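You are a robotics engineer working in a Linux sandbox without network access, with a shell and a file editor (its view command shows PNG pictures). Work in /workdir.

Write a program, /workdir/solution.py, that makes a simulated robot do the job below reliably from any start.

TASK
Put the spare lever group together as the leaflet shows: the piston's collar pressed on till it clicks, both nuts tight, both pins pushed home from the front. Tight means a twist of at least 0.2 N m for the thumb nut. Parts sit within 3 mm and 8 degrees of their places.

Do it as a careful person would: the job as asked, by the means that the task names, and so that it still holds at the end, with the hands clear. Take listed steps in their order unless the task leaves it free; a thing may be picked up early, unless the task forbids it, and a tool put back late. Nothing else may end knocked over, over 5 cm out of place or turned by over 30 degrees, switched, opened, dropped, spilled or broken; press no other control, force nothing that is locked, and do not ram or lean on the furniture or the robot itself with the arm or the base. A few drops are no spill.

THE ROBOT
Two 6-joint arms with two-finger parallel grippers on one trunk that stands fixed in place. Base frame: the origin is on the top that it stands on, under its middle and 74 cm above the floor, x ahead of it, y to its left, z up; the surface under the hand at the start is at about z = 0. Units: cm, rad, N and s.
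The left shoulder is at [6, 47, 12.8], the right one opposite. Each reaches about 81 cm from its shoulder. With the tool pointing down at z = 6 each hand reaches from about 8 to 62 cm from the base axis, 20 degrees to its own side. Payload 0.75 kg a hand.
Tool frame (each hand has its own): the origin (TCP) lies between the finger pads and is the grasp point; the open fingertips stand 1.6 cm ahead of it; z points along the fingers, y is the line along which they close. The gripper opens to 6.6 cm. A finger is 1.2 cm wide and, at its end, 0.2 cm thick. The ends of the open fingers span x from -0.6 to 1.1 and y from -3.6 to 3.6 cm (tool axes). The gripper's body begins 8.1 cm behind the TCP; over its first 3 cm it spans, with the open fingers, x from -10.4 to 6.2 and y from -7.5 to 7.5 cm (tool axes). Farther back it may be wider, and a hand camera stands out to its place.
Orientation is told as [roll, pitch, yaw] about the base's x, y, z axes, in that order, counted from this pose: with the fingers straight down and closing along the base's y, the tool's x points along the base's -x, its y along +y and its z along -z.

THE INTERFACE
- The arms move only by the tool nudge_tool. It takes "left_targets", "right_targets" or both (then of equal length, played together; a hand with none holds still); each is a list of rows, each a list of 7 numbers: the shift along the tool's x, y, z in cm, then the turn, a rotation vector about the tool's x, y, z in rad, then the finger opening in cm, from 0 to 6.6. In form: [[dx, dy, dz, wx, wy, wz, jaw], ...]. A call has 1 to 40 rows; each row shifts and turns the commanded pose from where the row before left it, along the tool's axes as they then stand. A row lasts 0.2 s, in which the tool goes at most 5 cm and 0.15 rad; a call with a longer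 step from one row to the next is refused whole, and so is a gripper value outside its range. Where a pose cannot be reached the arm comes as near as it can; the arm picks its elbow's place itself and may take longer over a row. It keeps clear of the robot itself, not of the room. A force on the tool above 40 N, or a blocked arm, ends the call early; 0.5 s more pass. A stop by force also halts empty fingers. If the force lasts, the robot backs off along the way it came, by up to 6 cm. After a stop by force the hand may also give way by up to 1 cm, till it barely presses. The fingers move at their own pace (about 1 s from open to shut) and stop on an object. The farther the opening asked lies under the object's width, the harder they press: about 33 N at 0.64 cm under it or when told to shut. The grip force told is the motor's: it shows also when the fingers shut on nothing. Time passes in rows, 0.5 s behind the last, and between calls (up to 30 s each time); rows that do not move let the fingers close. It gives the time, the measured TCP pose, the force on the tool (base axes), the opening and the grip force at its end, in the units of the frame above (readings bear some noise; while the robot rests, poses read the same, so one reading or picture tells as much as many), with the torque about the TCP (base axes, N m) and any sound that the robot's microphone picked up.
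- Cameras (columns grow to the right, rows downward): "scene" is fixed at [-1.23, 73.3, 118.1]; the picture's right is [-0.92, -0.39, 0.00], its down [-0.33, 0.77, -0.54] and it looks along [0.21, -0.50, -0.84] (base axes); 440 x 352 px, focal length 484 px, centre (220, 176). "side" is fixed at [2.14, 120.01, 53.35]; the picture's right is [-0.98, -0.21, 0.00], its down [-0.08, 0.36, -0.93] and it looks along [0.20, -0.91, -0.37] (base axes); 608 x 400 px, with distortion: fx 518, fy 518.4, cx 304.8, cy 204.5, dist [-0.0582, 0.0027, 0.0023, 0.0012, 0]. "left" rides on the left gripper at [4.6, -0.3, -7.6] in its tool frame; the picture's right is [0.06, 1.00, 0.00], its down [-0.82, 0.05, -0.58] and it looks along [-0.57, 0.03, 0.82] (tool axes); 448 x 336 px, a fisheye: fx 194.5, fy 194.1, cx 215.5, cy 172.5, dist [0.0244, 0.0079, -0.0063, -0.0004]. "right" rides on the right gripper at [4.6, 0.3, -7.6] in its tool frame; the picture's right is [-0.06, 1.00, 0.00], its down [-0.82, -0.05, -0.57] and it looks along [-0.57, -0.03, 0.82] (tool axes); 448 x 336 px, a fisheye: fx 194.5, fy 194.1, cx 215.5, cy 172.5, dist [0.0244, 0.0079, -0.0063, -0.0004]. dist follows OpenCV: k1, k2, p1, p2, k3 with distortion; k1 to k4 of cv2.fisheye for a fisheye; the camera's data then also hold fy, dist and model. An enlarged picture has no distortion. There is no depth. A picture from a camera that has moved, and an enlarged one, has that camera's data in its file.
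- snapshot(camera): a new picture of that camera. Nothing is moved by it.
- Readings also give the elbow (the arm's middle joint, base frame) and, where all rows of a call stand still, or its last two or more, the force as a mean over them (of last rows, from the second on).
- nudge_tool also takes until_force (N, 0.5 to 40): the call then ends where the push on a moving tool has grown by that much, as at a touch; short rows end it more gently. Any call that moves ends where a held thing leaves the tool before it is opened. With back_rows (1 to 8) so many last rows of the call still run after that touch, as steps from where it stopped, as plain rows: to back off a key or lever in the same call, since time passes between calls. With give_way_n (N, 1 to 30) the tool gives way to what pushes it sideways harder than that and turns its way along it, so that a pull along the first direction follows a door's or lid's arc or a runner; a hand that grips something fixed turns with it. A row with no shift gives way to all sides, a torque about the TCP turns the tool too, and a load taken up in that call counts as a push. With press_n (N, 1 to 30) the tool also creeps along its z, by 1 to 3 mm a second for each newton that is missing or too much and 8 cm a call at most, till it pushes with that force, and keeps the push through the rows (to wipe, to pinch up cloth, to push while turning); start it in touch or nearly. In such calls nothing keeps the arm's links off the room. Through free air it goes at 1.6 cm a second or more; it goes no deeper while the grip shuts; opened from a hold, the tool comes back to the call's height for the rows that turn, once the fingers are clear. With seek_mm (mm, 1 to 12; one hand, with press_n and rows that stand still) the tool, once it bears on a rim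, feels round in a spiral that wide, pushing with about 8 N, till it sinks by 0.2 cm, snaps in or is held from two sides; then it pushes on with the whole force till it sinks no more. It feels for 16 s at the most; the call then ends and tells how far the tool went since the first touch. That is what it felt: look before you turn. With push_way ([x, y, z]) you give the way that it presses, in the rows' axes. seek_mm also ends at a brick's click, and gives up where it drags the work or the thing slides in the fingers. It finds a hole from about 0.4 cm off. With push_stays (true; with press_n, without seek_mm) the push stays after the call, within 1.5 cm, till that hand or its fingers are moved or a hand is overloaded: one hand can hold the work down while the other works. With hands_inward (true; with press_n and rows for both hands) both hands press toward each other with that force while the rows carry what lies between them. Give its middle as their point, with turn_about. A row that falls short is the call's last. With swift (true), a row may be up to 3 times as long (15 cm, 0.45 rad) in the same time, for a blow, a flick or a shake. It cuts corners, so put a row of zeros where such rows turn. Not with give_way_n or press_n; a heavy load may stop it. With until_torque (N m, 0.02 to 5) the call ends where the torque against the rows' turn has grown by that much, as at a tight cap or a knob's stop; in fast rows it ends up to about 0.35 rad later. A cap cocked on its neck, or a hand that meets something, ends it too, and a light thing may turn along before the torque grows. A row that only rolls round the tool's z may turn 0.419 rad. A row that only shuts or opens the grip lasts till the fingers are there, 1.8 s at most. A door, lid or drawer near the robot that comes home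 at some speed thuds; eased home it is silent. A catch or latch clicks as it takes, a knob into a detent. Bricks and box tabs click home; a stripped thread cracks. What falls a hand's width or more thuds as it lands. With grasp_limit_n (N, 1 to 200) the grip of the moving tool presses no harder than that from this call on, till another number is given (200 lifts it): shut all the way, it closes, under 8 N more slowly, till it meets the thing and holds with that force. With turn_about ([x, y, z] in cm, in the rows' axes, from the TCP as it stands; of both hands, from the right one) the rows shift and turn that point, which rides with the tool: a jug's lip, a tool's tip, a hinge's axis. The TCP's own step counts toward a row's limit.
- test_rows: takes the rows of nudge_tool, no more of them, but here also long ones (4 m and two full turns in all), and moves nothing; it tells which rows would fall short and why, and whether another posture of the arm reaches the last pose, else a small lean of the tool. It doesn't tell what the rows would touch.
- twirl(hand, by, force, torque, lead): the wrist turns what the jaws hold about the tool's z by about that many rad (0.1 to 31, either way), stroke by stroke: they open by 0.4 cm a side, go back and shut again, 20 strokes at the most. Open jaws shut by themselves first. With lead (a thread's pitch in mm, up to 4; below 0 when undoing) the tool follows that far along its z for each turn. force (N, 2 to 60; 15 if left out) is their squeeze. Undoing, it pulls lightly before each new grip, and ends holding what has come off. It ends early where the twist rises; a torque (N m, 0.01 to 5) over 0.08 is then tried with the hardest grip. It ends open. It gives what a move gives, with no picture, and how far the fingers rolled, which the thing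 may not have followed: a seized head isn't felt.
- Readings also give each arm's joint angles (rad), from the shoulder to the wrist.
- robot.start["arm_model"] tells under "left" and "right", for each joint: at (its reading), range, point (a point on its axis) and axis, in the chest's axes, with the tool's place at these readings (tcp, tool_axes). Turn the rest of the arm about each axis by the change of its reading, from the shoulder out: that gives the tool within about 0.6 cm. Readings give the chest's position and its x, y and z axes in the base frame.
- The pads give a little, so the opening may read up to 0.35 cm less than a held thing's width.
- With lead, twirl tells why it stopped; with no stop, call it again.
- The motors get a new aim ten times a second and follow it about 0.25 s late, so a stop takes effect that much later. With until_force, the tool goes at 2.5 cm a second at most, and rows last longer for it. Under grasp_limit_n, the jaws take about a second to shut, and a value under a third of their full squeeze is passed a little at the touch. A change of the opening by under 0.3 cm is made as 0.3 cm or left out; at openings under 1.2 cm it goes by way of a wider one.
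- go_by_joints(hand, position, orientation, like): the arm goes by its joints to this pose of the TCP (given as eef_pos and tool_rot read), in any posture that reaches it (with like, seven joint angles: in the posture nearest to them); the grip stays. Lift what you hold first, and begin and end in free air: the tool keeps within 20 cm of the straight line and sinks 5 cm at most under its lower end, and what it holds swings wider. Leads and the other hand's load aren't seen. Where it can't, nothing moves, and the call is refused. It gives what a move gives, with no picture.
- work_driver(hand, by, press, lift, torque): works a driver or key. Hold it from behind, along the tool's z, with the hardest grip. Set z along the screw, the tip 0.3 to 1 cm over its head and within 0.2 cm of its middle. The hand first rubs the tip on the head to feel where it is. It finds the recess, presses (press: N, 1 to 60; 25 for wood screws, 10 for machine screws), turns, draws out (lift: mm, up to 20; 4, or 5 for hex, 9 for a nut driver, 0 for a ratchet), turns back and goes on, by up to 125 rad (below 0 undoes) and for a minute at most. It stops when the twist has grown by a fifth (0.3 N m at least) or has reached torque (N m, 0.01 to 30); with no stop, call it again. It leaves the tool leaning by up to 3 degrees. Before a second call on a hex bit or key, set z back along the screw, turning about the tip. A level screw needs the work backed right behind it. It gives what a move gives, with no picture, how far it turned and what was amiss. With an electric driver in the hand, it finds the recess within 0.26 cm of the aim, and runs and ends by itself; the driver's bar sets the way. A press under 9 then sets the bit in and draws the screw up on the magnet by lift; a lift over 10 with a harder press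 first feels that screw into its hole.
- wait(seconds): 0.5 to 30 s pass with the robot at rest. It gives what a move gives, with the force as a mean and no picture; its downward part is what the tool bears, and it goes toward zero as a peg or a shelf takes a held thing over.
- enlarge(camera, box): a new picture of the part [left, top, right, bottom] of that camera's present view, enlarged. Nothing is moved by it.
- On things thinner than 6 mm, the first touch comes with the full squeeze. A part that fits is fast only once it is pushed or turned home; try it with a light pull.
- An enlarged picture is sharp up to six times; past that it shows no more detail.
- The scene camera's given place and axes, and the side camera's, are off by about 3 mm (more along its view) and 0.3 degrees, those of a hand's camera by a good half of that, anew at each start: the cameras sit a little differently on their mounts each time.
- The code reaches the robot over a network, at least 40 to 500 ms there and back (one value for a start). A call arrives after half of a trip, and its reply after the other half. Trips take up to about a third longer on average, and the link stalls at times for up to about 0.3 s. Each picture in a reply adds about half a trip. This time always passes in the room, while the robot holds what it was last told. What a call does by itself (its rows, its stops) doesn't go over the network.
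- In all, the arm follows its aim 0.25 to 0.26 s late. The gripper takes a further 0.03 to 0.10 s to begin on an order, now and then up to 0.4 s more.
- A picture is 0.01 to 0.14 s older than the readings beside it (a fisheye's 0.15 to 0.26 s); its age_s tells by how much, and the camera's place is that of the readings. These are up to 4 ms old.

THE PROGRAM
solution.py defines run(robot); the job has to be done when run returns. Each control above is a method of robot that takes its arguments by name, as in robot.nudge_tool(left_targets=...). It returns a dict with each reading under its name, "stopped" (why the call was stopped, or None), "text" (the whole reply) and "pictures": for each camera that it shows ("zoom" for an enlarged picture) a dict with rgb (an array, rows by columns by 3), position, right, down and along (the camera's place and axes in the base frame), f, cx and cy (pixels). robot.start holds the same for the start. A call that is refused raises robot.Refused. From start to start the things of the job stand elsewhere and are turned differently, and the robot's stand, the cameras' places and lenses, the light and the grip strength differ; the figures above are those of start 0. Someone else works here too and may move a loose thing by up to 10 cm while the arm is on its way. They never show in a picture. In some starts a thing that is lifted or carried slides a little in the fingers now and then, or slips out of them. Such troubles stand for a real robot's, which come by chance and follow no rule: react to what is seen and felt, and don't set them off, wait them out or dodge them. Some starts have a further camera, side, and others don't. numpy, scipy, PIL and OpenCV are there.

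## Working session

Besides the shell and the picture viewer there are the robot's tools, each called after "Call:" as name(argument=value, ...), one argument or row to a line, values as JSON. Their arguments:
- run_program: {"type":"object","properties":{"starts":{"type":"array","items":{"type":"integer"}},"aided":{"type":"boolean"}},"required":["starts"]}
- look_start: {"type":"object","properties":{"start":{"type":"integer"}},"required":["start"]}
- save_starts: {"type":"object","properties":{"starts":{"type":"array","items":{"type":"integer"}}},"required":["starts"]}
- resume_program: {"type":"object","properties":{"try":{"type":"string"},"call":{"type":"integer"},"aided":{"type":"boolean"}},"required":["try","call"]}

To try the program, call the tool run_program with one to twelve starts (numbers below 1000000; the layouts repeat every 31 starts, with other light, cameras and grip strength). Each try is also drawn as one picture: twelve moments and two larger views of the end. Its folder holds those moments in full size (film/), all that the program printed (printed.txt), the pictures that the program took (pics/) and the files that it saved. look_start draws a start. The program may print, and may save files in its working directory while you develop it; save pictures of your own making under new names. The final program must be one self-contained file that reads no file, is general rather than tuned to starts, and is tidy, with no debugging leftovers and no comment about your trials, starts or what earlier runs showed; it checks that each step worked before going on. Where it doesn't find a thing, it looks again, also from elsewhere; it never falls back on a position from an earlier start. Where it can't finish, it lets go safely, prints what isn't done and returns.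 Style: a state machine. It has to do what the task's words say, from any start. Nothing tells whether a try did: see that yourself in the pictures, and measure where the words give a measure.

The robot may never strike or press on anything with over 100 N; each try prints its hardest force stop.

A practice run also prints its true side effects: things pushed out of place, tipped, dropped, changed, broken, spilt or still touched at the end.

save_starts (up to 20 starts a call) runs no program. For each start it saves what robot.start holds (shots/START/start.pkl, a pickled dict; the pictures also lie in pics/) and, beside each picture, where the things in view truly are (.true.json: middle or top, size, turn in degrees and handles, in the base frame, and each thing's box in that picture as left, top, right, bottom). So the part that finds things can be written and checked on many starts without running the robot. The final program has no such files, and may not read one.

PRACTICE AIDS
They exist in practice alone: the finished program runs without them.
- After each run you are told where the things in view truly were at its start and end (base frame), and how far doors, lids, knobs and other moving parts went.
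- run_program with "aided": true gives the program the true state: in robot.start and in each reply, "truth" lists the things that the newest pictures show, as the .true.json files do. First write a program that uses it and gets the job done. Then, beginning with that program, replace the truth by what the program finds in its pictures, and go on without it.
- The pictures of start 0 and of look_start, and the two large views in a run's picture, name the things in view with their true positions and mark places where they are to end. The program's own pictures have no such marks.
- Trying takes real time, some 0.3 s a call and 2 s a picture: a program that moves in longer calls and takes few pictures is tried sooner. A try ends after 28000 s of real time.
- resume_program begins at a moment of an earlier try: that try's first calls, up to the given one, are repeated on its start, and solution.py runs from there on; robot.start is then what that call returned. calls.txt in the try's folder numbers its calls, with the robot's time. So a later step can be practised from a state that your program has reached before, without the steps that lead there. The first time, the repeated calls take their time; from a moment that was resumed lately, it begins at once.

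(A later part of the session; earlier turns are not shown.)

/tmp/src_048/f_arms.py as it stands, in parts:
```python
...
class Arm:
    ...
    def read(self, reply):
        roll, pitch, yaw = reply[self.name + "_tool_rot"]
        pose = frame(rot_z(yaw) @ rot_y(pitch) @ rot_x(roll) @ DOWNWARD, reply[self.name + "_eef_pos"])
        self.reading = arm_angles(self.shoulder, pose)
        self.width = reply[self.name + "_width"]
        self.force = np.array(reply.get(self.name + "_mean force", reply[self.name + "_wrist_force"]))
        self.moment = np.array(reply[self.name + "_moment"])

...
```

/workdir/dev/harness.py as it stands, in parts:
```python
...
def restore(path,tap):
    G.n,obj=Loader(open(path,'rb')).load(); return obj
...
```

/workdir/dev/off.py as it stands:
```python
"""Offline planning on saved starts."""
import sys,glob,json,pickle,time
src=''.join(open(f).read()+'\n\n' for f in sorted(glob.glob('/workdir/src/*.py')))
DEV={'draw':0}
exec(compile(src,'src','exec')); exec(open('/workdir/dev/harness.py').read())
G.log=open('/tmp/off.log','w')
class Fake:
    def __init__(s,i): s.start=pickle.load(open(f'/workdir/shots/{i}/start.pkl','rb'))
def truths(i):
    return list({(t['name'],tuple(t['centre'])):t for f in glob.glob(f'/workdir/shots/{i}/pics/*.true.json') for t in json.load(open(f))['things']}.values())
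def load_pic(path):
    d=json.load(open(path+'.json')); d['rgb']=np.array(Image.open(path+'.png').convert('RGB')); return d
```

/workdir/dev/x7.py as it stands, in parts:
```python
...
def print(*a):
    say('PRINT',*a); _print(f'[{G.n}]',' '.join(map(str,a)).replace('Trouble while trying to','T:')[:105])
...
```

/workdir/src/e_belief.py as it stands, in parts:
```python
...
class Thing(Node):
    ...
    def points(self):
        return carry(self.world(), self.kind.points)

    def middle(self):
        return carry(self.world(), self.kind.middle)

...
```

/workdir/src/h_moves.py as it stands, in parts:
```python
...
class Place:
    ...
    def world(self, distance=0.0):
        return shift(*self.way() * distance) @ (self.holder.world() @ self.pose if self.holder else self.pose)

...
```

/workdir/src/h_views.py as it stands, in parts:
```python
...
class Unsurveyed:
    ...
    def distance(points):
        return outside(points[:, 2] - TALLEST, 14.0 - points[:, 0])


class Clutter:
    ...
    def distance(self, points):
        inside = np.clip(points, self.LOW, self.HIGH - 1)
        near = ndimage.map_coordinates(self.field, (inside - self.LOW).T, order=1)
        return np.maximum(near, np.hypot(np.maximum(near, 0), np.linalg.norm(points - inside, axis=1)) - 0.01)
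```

View /workdir/runs/054_start82/v0121.jpg

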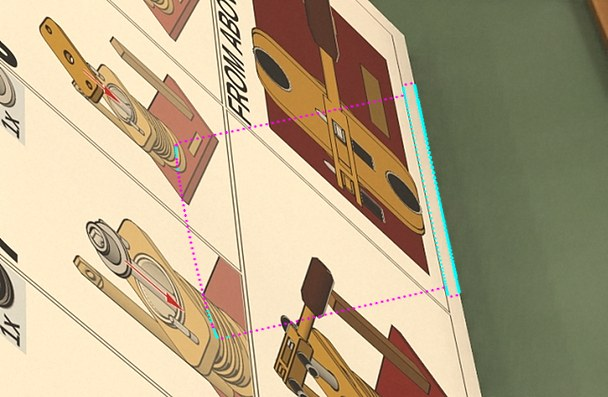

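```bash
cd /workdir; awk '$1>=95 && $1<=123' runs/054_start82/log.txt | cut -c1-220 | head -60; ls runs/054_start82/v01*.jpg; cat src/e_belief.py | sed -n 60,132p
```

```text
  95  108.9     . nudge l 13  pos [32.58 28.94 18.9 ] F [0.8 0.  4.9] M [0.14 0.13 0.01] w 6.6 0.0  
  95  108.9     check_table(left)
  97  110.5     . nudge l 4  pos [32.72 28.82 13.37] F [ 0.7 -0.9  4.7] M [ 0.14  0.12 -0.01] w 6.6 0.0  
  97  110.5   sight(left,liner)
  98  110.5      see liner OK score 0.69 n 638 chi 1.9 off [ 0.09 -0.09 -0.08] [-0.1 -0.1 -0.1] sd 0.14 err [ 0.04 -0.1  -0.04] tilt 0.1/0 yaw 0.0/-88.0 cpu 0.2
  99  112.8   . nudge l 7  pos [32.66 28.98  8.69] F [ 1.  -0.9  4. ] M [0.07 0.17 0.06] w 6.6 0.1  
  99  112.8     settled across 0.00 along -0.04 turn 0.3 band [0.91 1.07 1.06 1.04 0.79 1.12]
  99  112.8   sight(left,liner)
 100  112.8      see liner REJECTED score 0.01 n 633 chi 2.6 off [-0.16 -0.06 -0.03] [-0.   0.1  0.1] sd 0.11 err [-7.76 -2.6  -0.04] tilt 0.1/0 yaw 0.0/-84.0 cpu 0.2
 101  112.8      see liner REJECTED score 0.06 n 277 chi 26.3 off [4.27 1.93 1.4 ] [ 0.5 -0.2 -0.2] sd 1.01 err [-7.76 -2.6  -0.04] tilt 0.1/0 yaw 0.0/-84.0 cpu 0.3
 101  112.8  TRACE sight < take < fetch
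 101  112.8  CHECKPOINT t101 101
 101  112.8  PRINT Trouble while trying to put the liner in: the liner is not where it was
 101  112.8  STATE recover | put the liner in | real 174 cpu 32
 101  112.8  check_load(left,_)
 101  112.8  retreat(left)
 101  112.8   withdraw(left,_)
 102  115.5    . nudge l 6  pos [32.69 28.97 12.17] F [ 0.9  0.6 -5.9] M [-0.1  -0.17 -0.02] w 6.6 0.1  
 102  115.5  check_load(right,_)
 102  115.5  retreat(right)
 102  115.5  STATE search | put the liner in | real 175 cpu 32
 102  115.5  search()
 102  115.5   search_with(left)
 103  115.5    seen_at_haunt(left,liner)
 104  115.5       see liner REJECTED score 0.02 n 348 chi 1.7 off [ 0.29 -0.05 -0.02] [-0.1 -0.1 -0.2] sd 0.25 err [-7.76 -2.6  -0.04] tilt 0.1/0 yaw 0.0/-84.0 cpu 0.2
 105  115.5       see liner REJECTED score 0.08 n 312 chi 29.1 off [4.39 2.49 1.81] [ 0.6 -0.9 -1.2] sd 1.01 err [-7.76 -2.6  -0.04] tilt 0.1/0 yaw 0.0/-84.0 cpu 0.4
 105  115.5     -> False
 105  115.5    spot(left,liner,_)
 105  115.5     -> False
 105  115.5    spot(left,liner,_)
 106  115.5        rate left liner [41.55 48.93] 0.00 edges 0.00
 106  115.5        rate left liner [35.16 48.95] 0.00 edges 0.00
 107  115.5        rate left liner [35.15 48.66] 0.00 edges 0.00
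 107  115.5        rate left liner [41.54 48.58] 0.00 edges 0.00
 107  115.5     -> False
 107  115.5   search_with(right)
 108  115.5    seen_at_haunt(right,liner)
 108  115.5     -> False
 108  115.5    spot(right,liner,_)
 108  115.5     -> False
 108  115.5    spot(right,liner,_)
 108  115.5     -> False
 109  115.5    spot(right,liner,_,parts board)
 109  115.5        rate right liner [ 24.57 -33.88] 0.09 edges 0.15
 109  115.5        rate right liner [ 28.57 -34.27] 0.05 edges 0.10
 109  115.5        rate right liner [ 31.77 -34.26] 0.07 edges 0.11
 109  115.5     -> False
 109  115.5   search_with(scene)
 110  115.5    seen_at_haunt(scene,liner)
 111  115.5       see liner REJECTED score 0.04 n 344 chi 5.4 off [-0.43 -0.27  0.1 ] [-0.3  0.1 -0.1] sd 0.25 err [-7.76 -2.6  -0.04] tilt 0.1/0 yaw 0.0/-84.0 cpu 0.1
 112  115.5       see liner REJECTED score 0.06 n 346 chi 1.9 off [-0.76 -0.26  0.25] [ 1.6  0.7 -0.8] sd 1.01 err [-7.76 -2.6  -0.04] tilt 0.1/0 yaw 0.0/-84.0 cpu 0.2
 112  115.5     -> False
 112  115.5    spot(scene,liner,_)
 113  115.5        rate scene liner [40.27 31.42] 0.62 edges 0.64
 113  115.5     -> False
 113  115.5    spot(scene,liner,_)
 114  115.5        rate scene liner [56.07 25.38] 0.17 edges 0.17
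 114  115.5        rate scene liner [56.04 31.77] 0.16 edges 0.16
 115  115.5        rate scene liner [42.97 34.27] 0.26 edges 0.22
 115  115.5        rate scene liner [38.62 29.58] 0.41 edges 0.31
runs/054_start82/v0100.jpg
runs/054_start82/v0101.jpg
runs/054_start82/v0104.jpg
runs/054_start82/v0105.jpg
runs/054_start82/v0111.jpg
runs/054_start82/v0112.jpg
runs/054_start82/v0119.jpg
runs/054_start82/v0120.jpg
runs/054_start82/v0121.jpg
    def __init__(self, belief, pose, cov, holder=None):
        self.belief, self.slot = belief, belief.enrol(self)
        self.put(pose, cov, holder)

    def put(self, pose, cov, holder=None):
        self.pose, self.holder = pose, holder
        self.belief.restart(self, cov)

    def world(self):
        return self.holder.world() @ self.pose if self.holder else self.pose

    def slopes(self, point):
        """How a point that rides on this node shifts and turns for a step of the filter's state."""
        slopes = self.holder.slopes(point) if self.holder else np.zeros((6, len(self.belief.cov)))
        axes = self.holder.world()[:3, :3] if self.holder else EYE
        slopes[:, self.slot] += lever_to(point, self.world()[:3, 3]) @ in_axes(axes)
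        return slopes

    def correct(self, step):
        self.pose = nudged(self.pose, step)


class Thing(Node):
    """A part, lost until it is put somewhere; `berth` is the place that it has to be drawn out of, if any."""

    def __init__(self, belief, kind):
        super().__init__(belief, np.eye(4), np.zeros((6, 6)))
        self.kind, self.found, self.haunts, self.taken_from = kind, False, [], None

    def put(self, pose, cov, holder=None, berth=None):
        super().put(pose, cov, holder)
        self.found, self.berth = True, berth

    def whereabouts(self):
        return self.pose, self.holder, self.berth

    def lose(self, haunts=None):
        """The thing has to be looked for, first at its `haunts`, or else in its berth and where it was."""
        seated = [(self.berth.pose, self.berth.holder, self.berth)] if self.berth else []
        self.found, self.haunts = False, haunts or seated + [self.whereabouts()]

    @property
    def lost(self):
        return not self.found or isinstance(self.holder, Thing) and self.holder.lost

    @property
    def placed(self):
        return bool(self.found or self.haunts) and (not isinstance(self.holder, Thing) or self.holder.placed)

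    def body(self):
        return seal_body(self.holder.width) if self.kind is SEAL and isinstance(self.holder, Arm) else self.kind.body

    def points(self):
        return carry(self.world(), self.kind.points)

    def middle(self):
        return carry(self.world(), self.kind.middle)

    def solids(self):
        return posed(self.world(), self.kind.solids)


class Camera(Node):
    """A camera, fixed or on a hand; `lens` is its picture from the start."""

    def __init__(self, belief, name, data, arm=None):
        self.name, self.lens, self.table_hue = name, Picture(data), None
        if arm:
            super().__init__(belief, inv(arm.world()) @ self.lens.pose, spread(0.2, 0.17, 0.003, 0.003), arm)
        else:
            super().__init__(belief, self.lens.pose, spread(0.4, 0.5, 0.006, 0.006))
```

```bash
cd /workdir; cat dev/x7.py; cat dev/x9.py; cat dev/rv.py; cat dev/ed.py
```

```text
_print=print
def print(*a):
    say('PRINT',*a); _print(f'[{G.n}]',' '.join(map(str,a)).replace('Trouble while trying to','T:')[:105])
def state_traced(name):
    f=getattr(Job,name)
    @functools.wraps(f)
    def g(self):
        if name=='choose' and DEV.get('ck',1):
            k=sum(s.done for s in self.steps)
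            if k!=getattr(G,'k',-1) and not self.cell.missing():
                G.k=k; self.state=self.choose; checkpoint(self,f'{k:02d}')
                if k>=DEV.get('stop',99): return None
        if name!='choose': say('STATE',name,'|',self.step.text,f'| real {time.time()-G.t0:.0f} cpu {time.process_time():.0f}')
        try: r=f(self)
        except Trouble:
            say('TRACE',' < '.join(f.name for f in traceback.extract_tb(sys.exc_info()[2])[::-1] if f.name not in('g','wrapped','w')))
            G.nt=getattr(G,'nt',0)+1
            if G.nt<5: checkpoint(self,f't{G.n}')
            raise
        if name in('fetch','make_room') and r==self.fit: say('PLAN',self.move.arm.name,f'cost {self.move.cost:.2f} grip {self.move.grip.cost:.2f}','home' if self.move.place is self.step.place else 'RELAY')
        return r
    setattr(Job,name,g)
for n in ('survey','draw_closer','choose','search','fetch','make_room','fit','check','fasten','recover','give_up','finish'): state_traced(n)
TRIES_A_STEP=DEV.get('tries',TRIES_A_STEP)
def run(robot):
    tap=Tap(robot)
    try:
        if DEV.get('from_'):
            job=restore(DEV['from_'],tap); job.cell.robot=tap; G.last=robot.start; G.k=sum(s.done for s in job.steps)
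            for s_ in job.steps: s_.__dict__.setdefault('relays',0)
            if 'ck_t' in DEV['from_']: job.step.troubles+=1; job.state=job.recover
        else: job=Job(tap)
        job.run()
    except Exception:
        say(traceback.format_exc()); _print(traceback.format_exc()[-600:])
    finish()
_check=Job.check
def check(self):
    cell,thing,arm=self.cell,self.step.thing,self.move.arm
    if thing.kind in (SEAL,SPACER,COLLAR):
        pic=cell.picture(arm.camera,carry(self.head.world(),CUBE*(4,4,3)+(0,0,8)))
        back=inv(arm.camera.world())
        pickle.dump((pic.rgb,pic.f,pic.centre,pic.lens,pic.dist,back@self.head.world(),thing.kind.name,thing.pose,inv(arm.camera.pose),arm.width),open(f'ring_{G.n}.pkl','wb'))
    return _check(self)
check.__name__='check'; Job.check=check
"""Replay the snapshots of a run as Views."""
exec(open('/workdir/dev/off.py').read())
import os
def views(P,first,last):
    ck=sorted(glob.glob(P+'/ck_t*.pkl'),key=lambda f:int(f.split('_t')[-1][:-4]))[0]
    job=restore(ck,None); cell=job.cell
    C=pickle.load(open(P+'/calls.pkl','rb'))
    fs=sorted((f[:-4] for f in glob.glob(P+'/pics/*.png') if 'zoom' not in f and '/000_' not in f),key=lambda f:int(os.path.basename(f).split('_')[0]))
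    i=0
    for n,name,k,r in C:
        if 'left_eef_pos' in r:
            for arm in cell.arms: arm.read(r)
        if name=='snapshot':
            f=fs[i]; i+=1
            if first<=n<=last:
                cam=next(c for c in cell.fixed_cameras+[a.camera for a in cell.arms] if c.name==k['camera'])
                arms=[s for arm in cell.arms if arm is not cam.holder for s in arm.solids()]
                yield job,n,View(Picture(load_pic(f)),cam,cell.stands()+arms),r
def dropped_at(P): return [int(l.split()[0]) for l in open(P+'/log.txt',errors='ignore') if 'DROPPED' in l]
def sub(f,a,b,n=1):
    f='/workdir/src/'+f if '/' not in f else f
    s=open(f).read(); assert s.count(a)>=1,(f,a); assert n==0 or s.count(a)==n,(f,a,s.count(a)); open(f,'w').write(s.replace(a,b))
```

```bash
cd /workdir; cat > /tmp/t.py <<'E'
exec(open('/workdir/dev/off.py').read())
job=restore('/workdir/runs/054_start82/ck_t121.pkl',None); cell=job.cell
t=cell.things[2]; print(t.kind.name,t.middle(), cell.clutter.distance(t.middle()[None]), cell.clutter.distance(t.world()[None,:3,3]), np.percentile(cell.clutter.distance(t.points()),[0,25,50,75,100]))
E
python3 /tmp/t.py; cat dev/off.py; cat src/h_moves.py
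```

```text
liner [ 56.94 -11.36   2.84] [-0.01] [-0.01] [-0.01 -0.01 -0.01 -0.01  0.74]
"""Offline planning on saved starts."""
import sys,glob,json,pickle,time
src=''.join(open(f).read()+'\n\n' for f in sorted(glob.glob('/workdir/src/*.py')))
DEV={'draw':0}
exec(compile(src,'src','exec')); exec(open('/workdir/dev/harness.py').read())
G.log=open('/tmp/off.log','w')
class Fake:
    def __init__(s,i): s.start=pickle.load(open(f'/workdir/shots/{i}/start.pkl','rb'))
def truths(i):
    return list({(t['name'],tuple(t['centre'])):t for f in glob.glob(f'/workdir/shots/{i}/pics/*.true.json') for t in json.load(open(f))['things']}.values())
def load_pic(path):
    d=json.load(open(path+'.json')); d['rgb']=np.array(Image.open(path+'.png').convert('RGB')); return d
# ---------------------------------------------------------------- planning to move a part

RELAY_COST, RELAY_AREA = 2.0, np.array([18.0, 0.0])
CROWDING = 13.0  # a part this near may be in the way of a hand


class Place:
    """Where a part is to rest: a pose on `holder`, or on the table if there is none.

    The part comes along `axis` from `back` cm away and is let go `drop` cm before it is there.
    `gates` are the distances on that way at which it meets an opening.
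    """

    def __init__(self, holder, pose, back, drop=0.05, gates=(), axis=UP):
        self.holder, self.pose, self.back, self.drop, self.gates, self.axis = holder, pose, back, drop, gates, axis

    def way(self):
        return self.holder.world()[:3, :3] @ self.axis if self.holder else self.axis

    def world(self, distance=0.0):
        return shift(*self.way() * distance) @ (self.holder.world() @ self.pose if self.holder else self.pose)

    def has_entered(self, pose):
        """Whether a part at this pose is past the first gate."""
        off = (pose - self.world())[:3, 3]
        along = off @ self.way()
        return bool(self.gates) and along < self.gates[0] - 0.3 and norm(off - along * self.way()) < 0.8


class Move:
    """An arm and a grip to bring a part to a place, with how the arm stands to take it."""

    def __init__(self, arm, grip, place, take, cost):
        self.arm, self.grip, self.place, self.take, self.cost = arm, grip, place, take, cost


def wide_for(grip):
    return min(grip.width + 1.4, JAW_MAX)


def loose_for(width):
    return min(width + (1.4 if width < 2 else 0.8), JAW_MAX)


def way_off(kind, pose, grip, berth):
    """The straight way by which a part is taken up; the open fingers come by it too."""
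    if berth:
        return berth.way() * max(1.0, float((berth.world(berth.back) - pose)[:3, 3] @ berth.way()))
    ends = carry(pose @ grip.pose, PINCH)[2]
    return UP * max(1.0, carry(pose, kind.points)[:, 2].max() - ends + 0.7)


def stand_to_take(arm, kind, pose, grip, room, berth, limit):
    return best_stand(arm, pose, kind, grip, way_off(kind, pose, grip, berth), wide_for(grip), room, True, limit)


def stand_to_leave(arm, kind, place, grip, room, limit, drop, slack=0.0):
    back = place.way() * (place.back - drop)
    return best_stand(arm, place.world(drop), kind, grip, back, loose_for(grip.width), room, True, limit, slack)


def stand_with_load(arm, place, room, limit):
    """The stand for leaving the held part as it lies in the fingers, or None; and how far before its place to let go."""
    best, drop = None, place.drop
    for sooner in (0.0, 0.2, 0.45):
        stand = stand_to_leave(arm, arm.held.kind, place, Grip(inv(arm.held.pose), arm.width, 0), room,
                               best.cost - 2.0 if best else limit, place.drop + sooner, 0.6)
        if stand:
            best, drop = stand, place.drop + sooner
    return best, drop


def best_move(kind, pose, berth, place, rooms, shunned, limit=9.0):
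    """The best way for one of the arms in `rooms` to bring a part from `pose` to its place; None if there is none.

    Grips like those of the `shunned` moves cost more.
    """
    best = None
    for grip, (arm, room) in itertools.product(sorted(grips_for(kind, pose), key=lambda g: g.cost), rooms.items()):
        cost = grip.cost + sum(move.arm is arm and norm(gap(move.grip.pose, grip.pose)[3:]) < 0.2 for move in shunned)
        left = (best.cost if best else limit) - cost
        leave = left > 0 and stand_to_leave(arm, kind, place, grip, room, left, place.drop)
        take = leave and stand_to_take(arm, kind, pose, grip, room, berth, left - leave.cost)
        if take:
            best = Move(arm, grip, place, take, cost + take.cost + leave.cost)
    return best


def free_spots(kind, rest, room, toward):
    """Places on the table for a part in this pose of `rest`, the roomiest and nearest to `toward` first."""
    yaws = np.arange(8 if kind is LEVER or not stands_up(rest) else 4 if kind.symmetry else 1) * math.pi / 4
    above = Room([], table=False)
    above.back, above.size, above.clutter = room.back, room.size, room.clutter
    rated = []
    for x, y, yaw in itertools.product(np.arange(8, 48, 2.5), np.arange(-30, 31, 2.5), yaws):
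        pose = flat(x, y, 0, yaw) @ rest
        free = above.distance(carry(pose, kind.points[::4]), 6.0).min()
        if free > 2.0:
            rated.append((0.08 * norm(pose[:2, 3] - toward) + 0.25 * (6.0 - free) ** 1.5, pose))
    return [Place(None, pose, 1.5) for _, pose in sorted(rated, key=lambda r: r[0])]


def unlike(spots, count):
    """The first few of these spots that differ much from each other."""
    picked = []
    for spot in spots:
        if len(picked) < count and all(norm(gap(spot.pose, other.pose) * (1, 1, 1, 8, 8, 8)) > 6 for other in picked):
            picked.append(spot)
    return picked


def first_move(thing, place, rooms, shunned):
    """The move that brings a thing to its place, or else to a spot on the table from which that can be done.

    A tipped part that cannot be set upright from where it lies is first laid down with its top toward the shoulder.
    """
    kind, pose, room = thing.kind, thing.world(), next(iter(rooms.values()))
    tipped = kind in TIPPED and not stands_up(pose)
    best = None if tipped else best_move(kind, pose, thing.berth, place, rooms, shunned)
    cost = best.cost if best else math.inf
    if cost < 3.0:
        return best
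    for count, spot in enumerate(unlike(free_spots(kind, rest_of(kind), room, RELAY_AREA), 8 if tipped else 24)):
        if count < 4 or best is None:
            first = best_move(kind, pose, thing.berth, spot, rooms, shunned, min(9.0, cost - RELAY_COST))
            left = first and min(9.0, cost - RELAY_COST - first.cost)
            second = first and best_move(kind, spot.pose, None, place, rooms, shunned, left)
            if second:
                best, cost = first, first.cost + second.cost + RELAY_COST
    for spot in unlike(free_spots(kind, TIPPED[kind], room, RELAY_AREA), 40) if tipped and best is None else ():
        facing = {arm: rooms[arm] for arm in rooms if unit(arm.shoulder - spot.pose[:3, 3]) @ spot.pose[:3, 2] > 0.75}
        best = best or best_move(kind, pose, None, spot, facing, shunned)
    return best


def move_away(thing, crowded, rooms):
    """A move that takes a loose thing that is near a `crowded` point to a spot well away from there; or None."""
    if norm(thing.middle() - crowded) > CROWDING:
        return None
    spots = free_spots(thing.kind, rest_of(thing.kind), next(iter(rooms.values())), RELAY_AREA)
    spots = unlike([spot for spot in spots if norm(spot.pose[:3, 3] - crowded) > CROWDING + 2], 6)
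    return next(filter(None, (best_move(thing.kind, thing.world(), None, spot, rooms, []) for spot in spots)), None)
```

```bash
cd /workdir; cat src/d_vision.py; sed -n 1,58p src/e_belief.py
```

```text
# ---------------------------------------------------------------- pictures, and fitting shapes to their edges

class Picture:
    """A camera's picture with its lens; `pose` is the camera's place as the robot tells it."""

    BINS = 8

    def __init__(self, data):
        self.rgb = np.asarray(data["rgb"])
        self.height, self.width = self.rgb.shape[:2]
        self.f = np.array([data["f"], data.get("fy", data["f"])], float)
        self.centre = np.array([data["cx"], data["cy"]], float)
        self.lens, self.dist = data.get("model"), np.array(data.get("dist", ()), float)
        u, _, vt = np.linalg.svd(np.array([data["right"], data["down"], data["along"]], float).T)
        self.pose = frame(u @ vt, data["position"])
        self._gradient, self._maps = None, {}

    def project(self, points):
        """Pixels (whole numbers at their middles) of points given in the camera's axes."""
        points = np.asarray(points, float)
        xy, z = points[..., :2], points[..., 2:]
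        if self.lens == "fisheye":
            r = np.linalg.norm(xy, axis=-1, keepdims=True) + 1e-9
            a = np.minimum(np.arctan2(r, z), 1.6)
            xy = xy / r * a * (1 + sum(k * a ** (2 * i + 2) for i, k in enumerate(self.dist)))
        else:
            xy = xy / np.maximum(z, 0.05)
            if len(self.dist):
                k1, k2, p1, p2, k3 = self.dist
                x, y = xy[..., :1], xy[..., 1:]
                s = np.minimum(x * x + y * y, 2.0)
                xy = xy * (1 + k1 * s + k2 * s * s + k3 * s ** 3) + np.concatenate(
                    [2 * p1 * x * y + p2 * (s + 2 * x * x), p1 * (s + 2 * y * y) + 2 * p2 * x * y], -1)
        return xy * self.f + self.centre - 0.5

    def shows(self, uv, margin=3):
        inside = ((uv[..., 0] > margin) & (uv[..., 0] < self.width - 1 - margin)
                  & (uv[..., 1] > margin) & (uv[..., 1] < self.height - 1 - margin))
        if self.lens == "fisheye":
            inside &= np.linalg.norm((uv - self.centre) / self.f, axis=-1) < 1.08
        return inside

    @property
    def gradient(self):
        """Colour gradients along the columns and rows, with the darks stretched."""
        if self._gradient is None:
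            image = cv2.GaussianBlur(np.sqrt(self.rgb.astype(np.float32) + 8) * 22, (0, 0), 0.7)
            self._gradient = [cv2.Sobel(image, cv2.CV_32F, i, 1 - i, ksize=3, scale=1 / 8) for i in (1, 0)]
        return self._gradient

    def edge_maps(self, blur):
        """For each direction, how near each pixel is to an edge that runs across it, from 0 to 1."""
        if blur not in self._maps:
            gx, gy = self.gradient
            xx, yy, xy = (gx * gx).sum(2), (gy * gy).sum(2), (gx * gy).sum(2)
            angle = 0.5 * np.arctan2(2 * xy, xx - yy)
            power = np.sqrt(xx + yy)
            power = power ** 2 / (power ** 2 + 5.0 ** 2) * (power >= 0.8 * cv2.dilate(power, np.ones((3, 3))))
            disc = cv2.getStructuringElement(cv2.MORPH_ELLIPSE, (2 * int(blur) + 1,) * 2)
            maps = []
            for b in range(self.BINS):
                off = wrap(angle - b * math.pi / self.BINS, math.pi)
                near = cv2.dilate((power * np.exp(-(off / 0.33) ** 2)).astype(np.float32), disc)
                maps.append(cv2.GaussianBlur(near, (0, 0), 0.6 * blur))
            self._maps[blur] = np.array(maps)
        return self._maps[blur]

    def edges_across(self, uv, normal, reach):
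        """The strength, from 0 to 1, and the exact offset of the edges on each normal within reach."""
        offsets = np.arange(-reach - 1, reach + 2, dtype=np.float32)
        along = np.c_[-normal[:, 1], normal[:, 0]]
        spots = uv[:, None] + normal[:, None] * offsets[None, :, None]
        gx, gy = (sum(cv2.remap(g, (spots + along[:, None] * s).astype(np.float32), None, cv2.INTER_LINEAR)
                      for s in (-1.5, 0, 1.5)) / 3 for g in self.gradient)
        nx, ny = normal[:, 0, None, None], normal[:, 1, None, None]
        across = np.linalg.norm(gx * nx + gy * ny, axis=2)
        aside = np.linalg.norm(gy * nx - gx * ny, axis=2)[:, 1:-1]
        before, here, after = across[:, :-2], across[:, 1:-1], across[:, 2:]
        peak = (here > before) & (here >= after)
        fine = 0.5 * (before - after) / np.minimum(before - 2 * here + after, -1e-6)
        strength = peak * here ** 2 / (here ** 2 + 4.0 ** 2) * np.exp(-(np.arctan2(aside, here) / 0.45) ** 2)
        strength *= (here / (here + 25.0)) ** 0.3 * 1.25
        return np.minimum(strength, 1), offsets[1:-1] + np.clip(fine, -0.5, 0.5)


class Fit:
    """A body's pose in a camera's axes, what the edges tell about it, and how well they match."""

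    def __init__(self, pose, info, score, count):
        self.pose, self.info, self.score, self.count = pose, info, score, count


def edge_samples(picture, body, pose, blockers, spacing, most=900):
    """Evenly spread points on the body's edges that the picture should show."""
    eye = inv(pose)[:3, 3]
    pixel = max(norm(pose[:3, 3]), 6.0) / picture.f[0]
    points, tangents = visible_edges(body, eye, max(0.05, spacing * pixel), [(inv(pose) @ M, b) for M, b in blockers])
    uv, _, length = project_edges(picture, pose, points, tangents)
    keep = np.flatnonzero(picture.shows(uv) & (carry(pose, points)[:, 2] > 1) & (length * pixel > 0.2))
    if len(keep) > most:
        keep = keep[np.linspace(0, len(keep) - 1, most).astype(int)]
    return points[keep], tangents[keep]


def project_edges(picture, pose, points, tangents):
    uv = picture.project(carry(pose, points))
    run = (picture.project(carry(pose, points + 0.01 * tangents)) - uv) / 0.01
    return uv, unit(np.c_[-run[:, 1], run[:, 0]]), np.linalg.norm(run, axis=1)


def edge_slopes(picture, pose, points, normal):
    """How far each point moves along its normal, in pixels, for a step of the pose."""
    where = carry(pose, points)
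    uv = picture.project(where)
    slope = np.stack([((picture.project(where + 1e-3 * e) - uv) * normal).sum(1) / 1e-3 for e in EYE], 1)
    return np.c_[slope, np.cross(where - pose[:3, 3], slope)]


def match_edges(picture, uv, normal, sigma):
    """For each point: the offset to its edge, the weight of that, and how sure the match is."""
    strength, offset = picture.edges_across(uv, normal, int(math.ceil(3 * sigma)))
    near = strength * np.exp(-0.5 * (offset / sigma) ** 2)
    total = near.sum(1)
    return (near * offset).sum(1) / (total + 1e-9), total / (total + 0.15), near.max(1)


def refine(picture, body, pose, guess, spread, blockers=(), sigmas=(4, 2.5, 1.5, 1.0)):
    """Pull the pose onto the picture's edges; `guess` with its covariance `spread` holds what they leave open."""
    prior = np.linalg.inv(spread)
    for sigma in sigmas:
        points, tangents = edge_samples(picture, body, pose, blockers, 4)
        if len(points) < 8:
            return None
        for _ in range(4):
            uv, normal, _ = project_edges(picture, pose, points, tangents)
            offset, weight, sure = match_edges(picture, uv, normal, sigma)
            slopes = edge_slopes(picture, pose, points, normal)
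            weight = weight / (1.2 ** 2 + sigma ** 2)
            info = slopes.T @ (slopes * weight[:, None])
            step = np.linalg.solve(info + prior, slopes.T @ (weight * offset) * 1.3 + prior @ gap(pose, guess))
            pose = nudged(pose, step)
            if np.abs(slopes @ step).max() < 0.1 * sigma:
                break
    return Fit(pose, info, float(sure.mean()), len(points))


def slide(picture, body, pose, spread, blockers, tries):
    """Slide the body's outline over the picture as far as `spread` allows; gives the best places with their scores."""
    points, tangents = edge_samples(picture, body, pose, blockers, 7, 260)
    if len(points) < 8:
        return []
    uv, normal, _ = project_edges(picture, pose, points, tangents)
    moves = np.stack([edge_slopes(picture, pose, points, np.tile(e, (len(points), 1))).mean(0) for e in np.eye(2)])
    wander = moves @ spread @ moves.T + np.eye(2)
    reach = np.minimum(3 * np.sqrt(np.diag(wander)), 130)
    pitch = max(1, int(round(reach.max() / 28)))
    du, dv = (np.arange(-(r // pitch), r // pitch + 1).astype(int) * pitch for r in reach)
    maps = picture.edge_maps(max(2, pitch))
    bins = np.round(np.arctan2(normal[:, 1], normal[:, 0]) / math.pi * picture.BINS).astype(int) % picture.BINS
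    u, v = np.round(uv[:, :1]).astype(int) + du, np.round(uv[:, 1:]).astype(int) + dv
    inside = ((v >= 0) & (v < picture.height))[:, :, None] & ((u >= 0) & (u < picture.width))[:, None, :]
    values = maps[bins[:, None, None], v.clip(0, picture.height - 1)[:, :, None], u.clip(0, picture.width - 1)[:, None, :]]
    offsets = np.stack(np.meshgrid(du, dv), -1)
    score = np.where(inside, values, 0.25).mean(0) - 0.004 * (offsets @ np.linalg.inv(wander) * offsets).sum(-1)
    score = score.astype(np.float32)
    peaks = np.argwhere(score >= cv2.dilate(score, np.ones((5, 5))))
    peaks = sorted(peaks, key=lambda p: -score[p[0], p[1]])[:tries]
    gain = spread @ moves.T @ np.linalg.inv(wander)
    return [(float(score[i, j]), nudged(pose, gain @ offsets[i, j])) for i, j in peaks]


def locate(picture, body, guess, spread, blockers=(), starts=None, tries=3):
    """The best fit of a body near a guess, in the camera's axes; None if the picture does not show it."""
    if starts is None:
        starts = [guess] + [nudged(guess, sign * s) for s in unsure_steps(picture, body, guess, spread)
                            for sign in (1, -1)]
    found = sorted((c for pose in starts for c in slide(picture, body, pose, spread, blockers, 2)), key=lambda c: -c[0])
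    fits = [refine(picture, body, pose, guess, spread, blockers) for _, pose in found[:tries]]
    fits = [f for f in fits if f]
    prior = np.linalg.inv(spread)
    return max(fits, key=lambda f: f.score - 0.002 * gap(f.pose, guess) @ prior @ gap(f.pose, guess), default=None)


def unsure_steps(picture, body, pose, spread):
    """Likely steps of the pose that change the outline by more than a slide."""
    points, tangents = edge_samples(picture, body, pose, (), 10, 150)
    if len(points) < 8:
        return []
    slopes = [edge_slopes(picture, pose, points, np.tile(e, (len(points), 1))) for e in np.eye(2)]
    bend = np.vstack([s - s.mean(0) for s in slopes]) / math.sqrt(len(points))
    root = np.linalg.cholesky(spread)
    _, size, ways = np.linalg.svd(bend @ root, full_matrices=False)
    return [root @ way * k for s, way in zip(size[:3], ways) for k in ((0.8, 1.7) if s > 5 else (1.2,)) if s > 2]


# ---------------------------------------------------------------- what is believed about poses

def spread(across, up, tilt, turn):
    """A pose's covariance from the standard deviations of its shifts and turns."""
    return np.diag([across, across, up, tilt, tilt, turn]) ** 2


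def lever_to(point, origin):
    """Takes a shift and a turn about `origin` to the shift of `point` and that turn."""
    A = np.eye(6)
    A[:3, 3:] = -skew(point - origin)
    return A


def in_axes(R):
    return np.kron(np.eye(2), R)


class Belief:
    """One Kalman filter over the arms' joint offsets, the cameras' mounts and the poses of the things."""

    def __init__(self):
        self.members, self.cov = [], np.zeros((0, 0))

    def enrol(self, member):
        self.members.append(member)
        self.cov = np.pad(self.cov, (0, 6))
        return slice(len(self.cov) - 6, len(self.cov))

    def restart(self, member, cov):
        self.cov[member.slot] = self.cov[:, member.slot] = 0
        self.loosen(member, cov)

    def loosen(self, member, cov):
        self.cov[member.slot, member.slot] += cov

    def expect(self, camera, thing, size):
        """The thing's pose in the camera's axes, the covariance of that, and its slopes by the filter's state."""
        C, M = camera.world(), thing.world()
        slopes = in_axes(C[:3, :3].T) @ (thing.slopes(M[:3, 3]) - camera.slopes(M[:3, 3]))
        guess = inv(C) @ M
        wobble = lever_to(guess[:3, 3], np.zeros(3))
        noise = wobble @ spread(0.015, 0.015, 0.001, 0.001) @ wobble.T + np.diag([0.02] * 3 + [0.025 / size] * 3) ** 2
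        return guess, slopes @ self.cov @ slopes.T + noise, slopes

    def learn(self, expected, fit):
        """Take in a fit that was made with the expected pose and its covariance as the prior."""
        guess, cov, slopes = expected
        gain = self.cov @ slopes.T
        step = gain @ np.linalg.solve(cov, gap(guess, fit.pose))
        self.cov -= gain @ np.linalg.solve(np.eye(6) + fit.info @ cov, fit.info) @ gain.T
        self.cov = (self.cov + self.cov.T) / 2
        for member in self.members:
            member.correct(step[member.slot])


class Node:
    """Something with an uncertain pose in its holder's frame, or in the base frame if it has no holder."""
```

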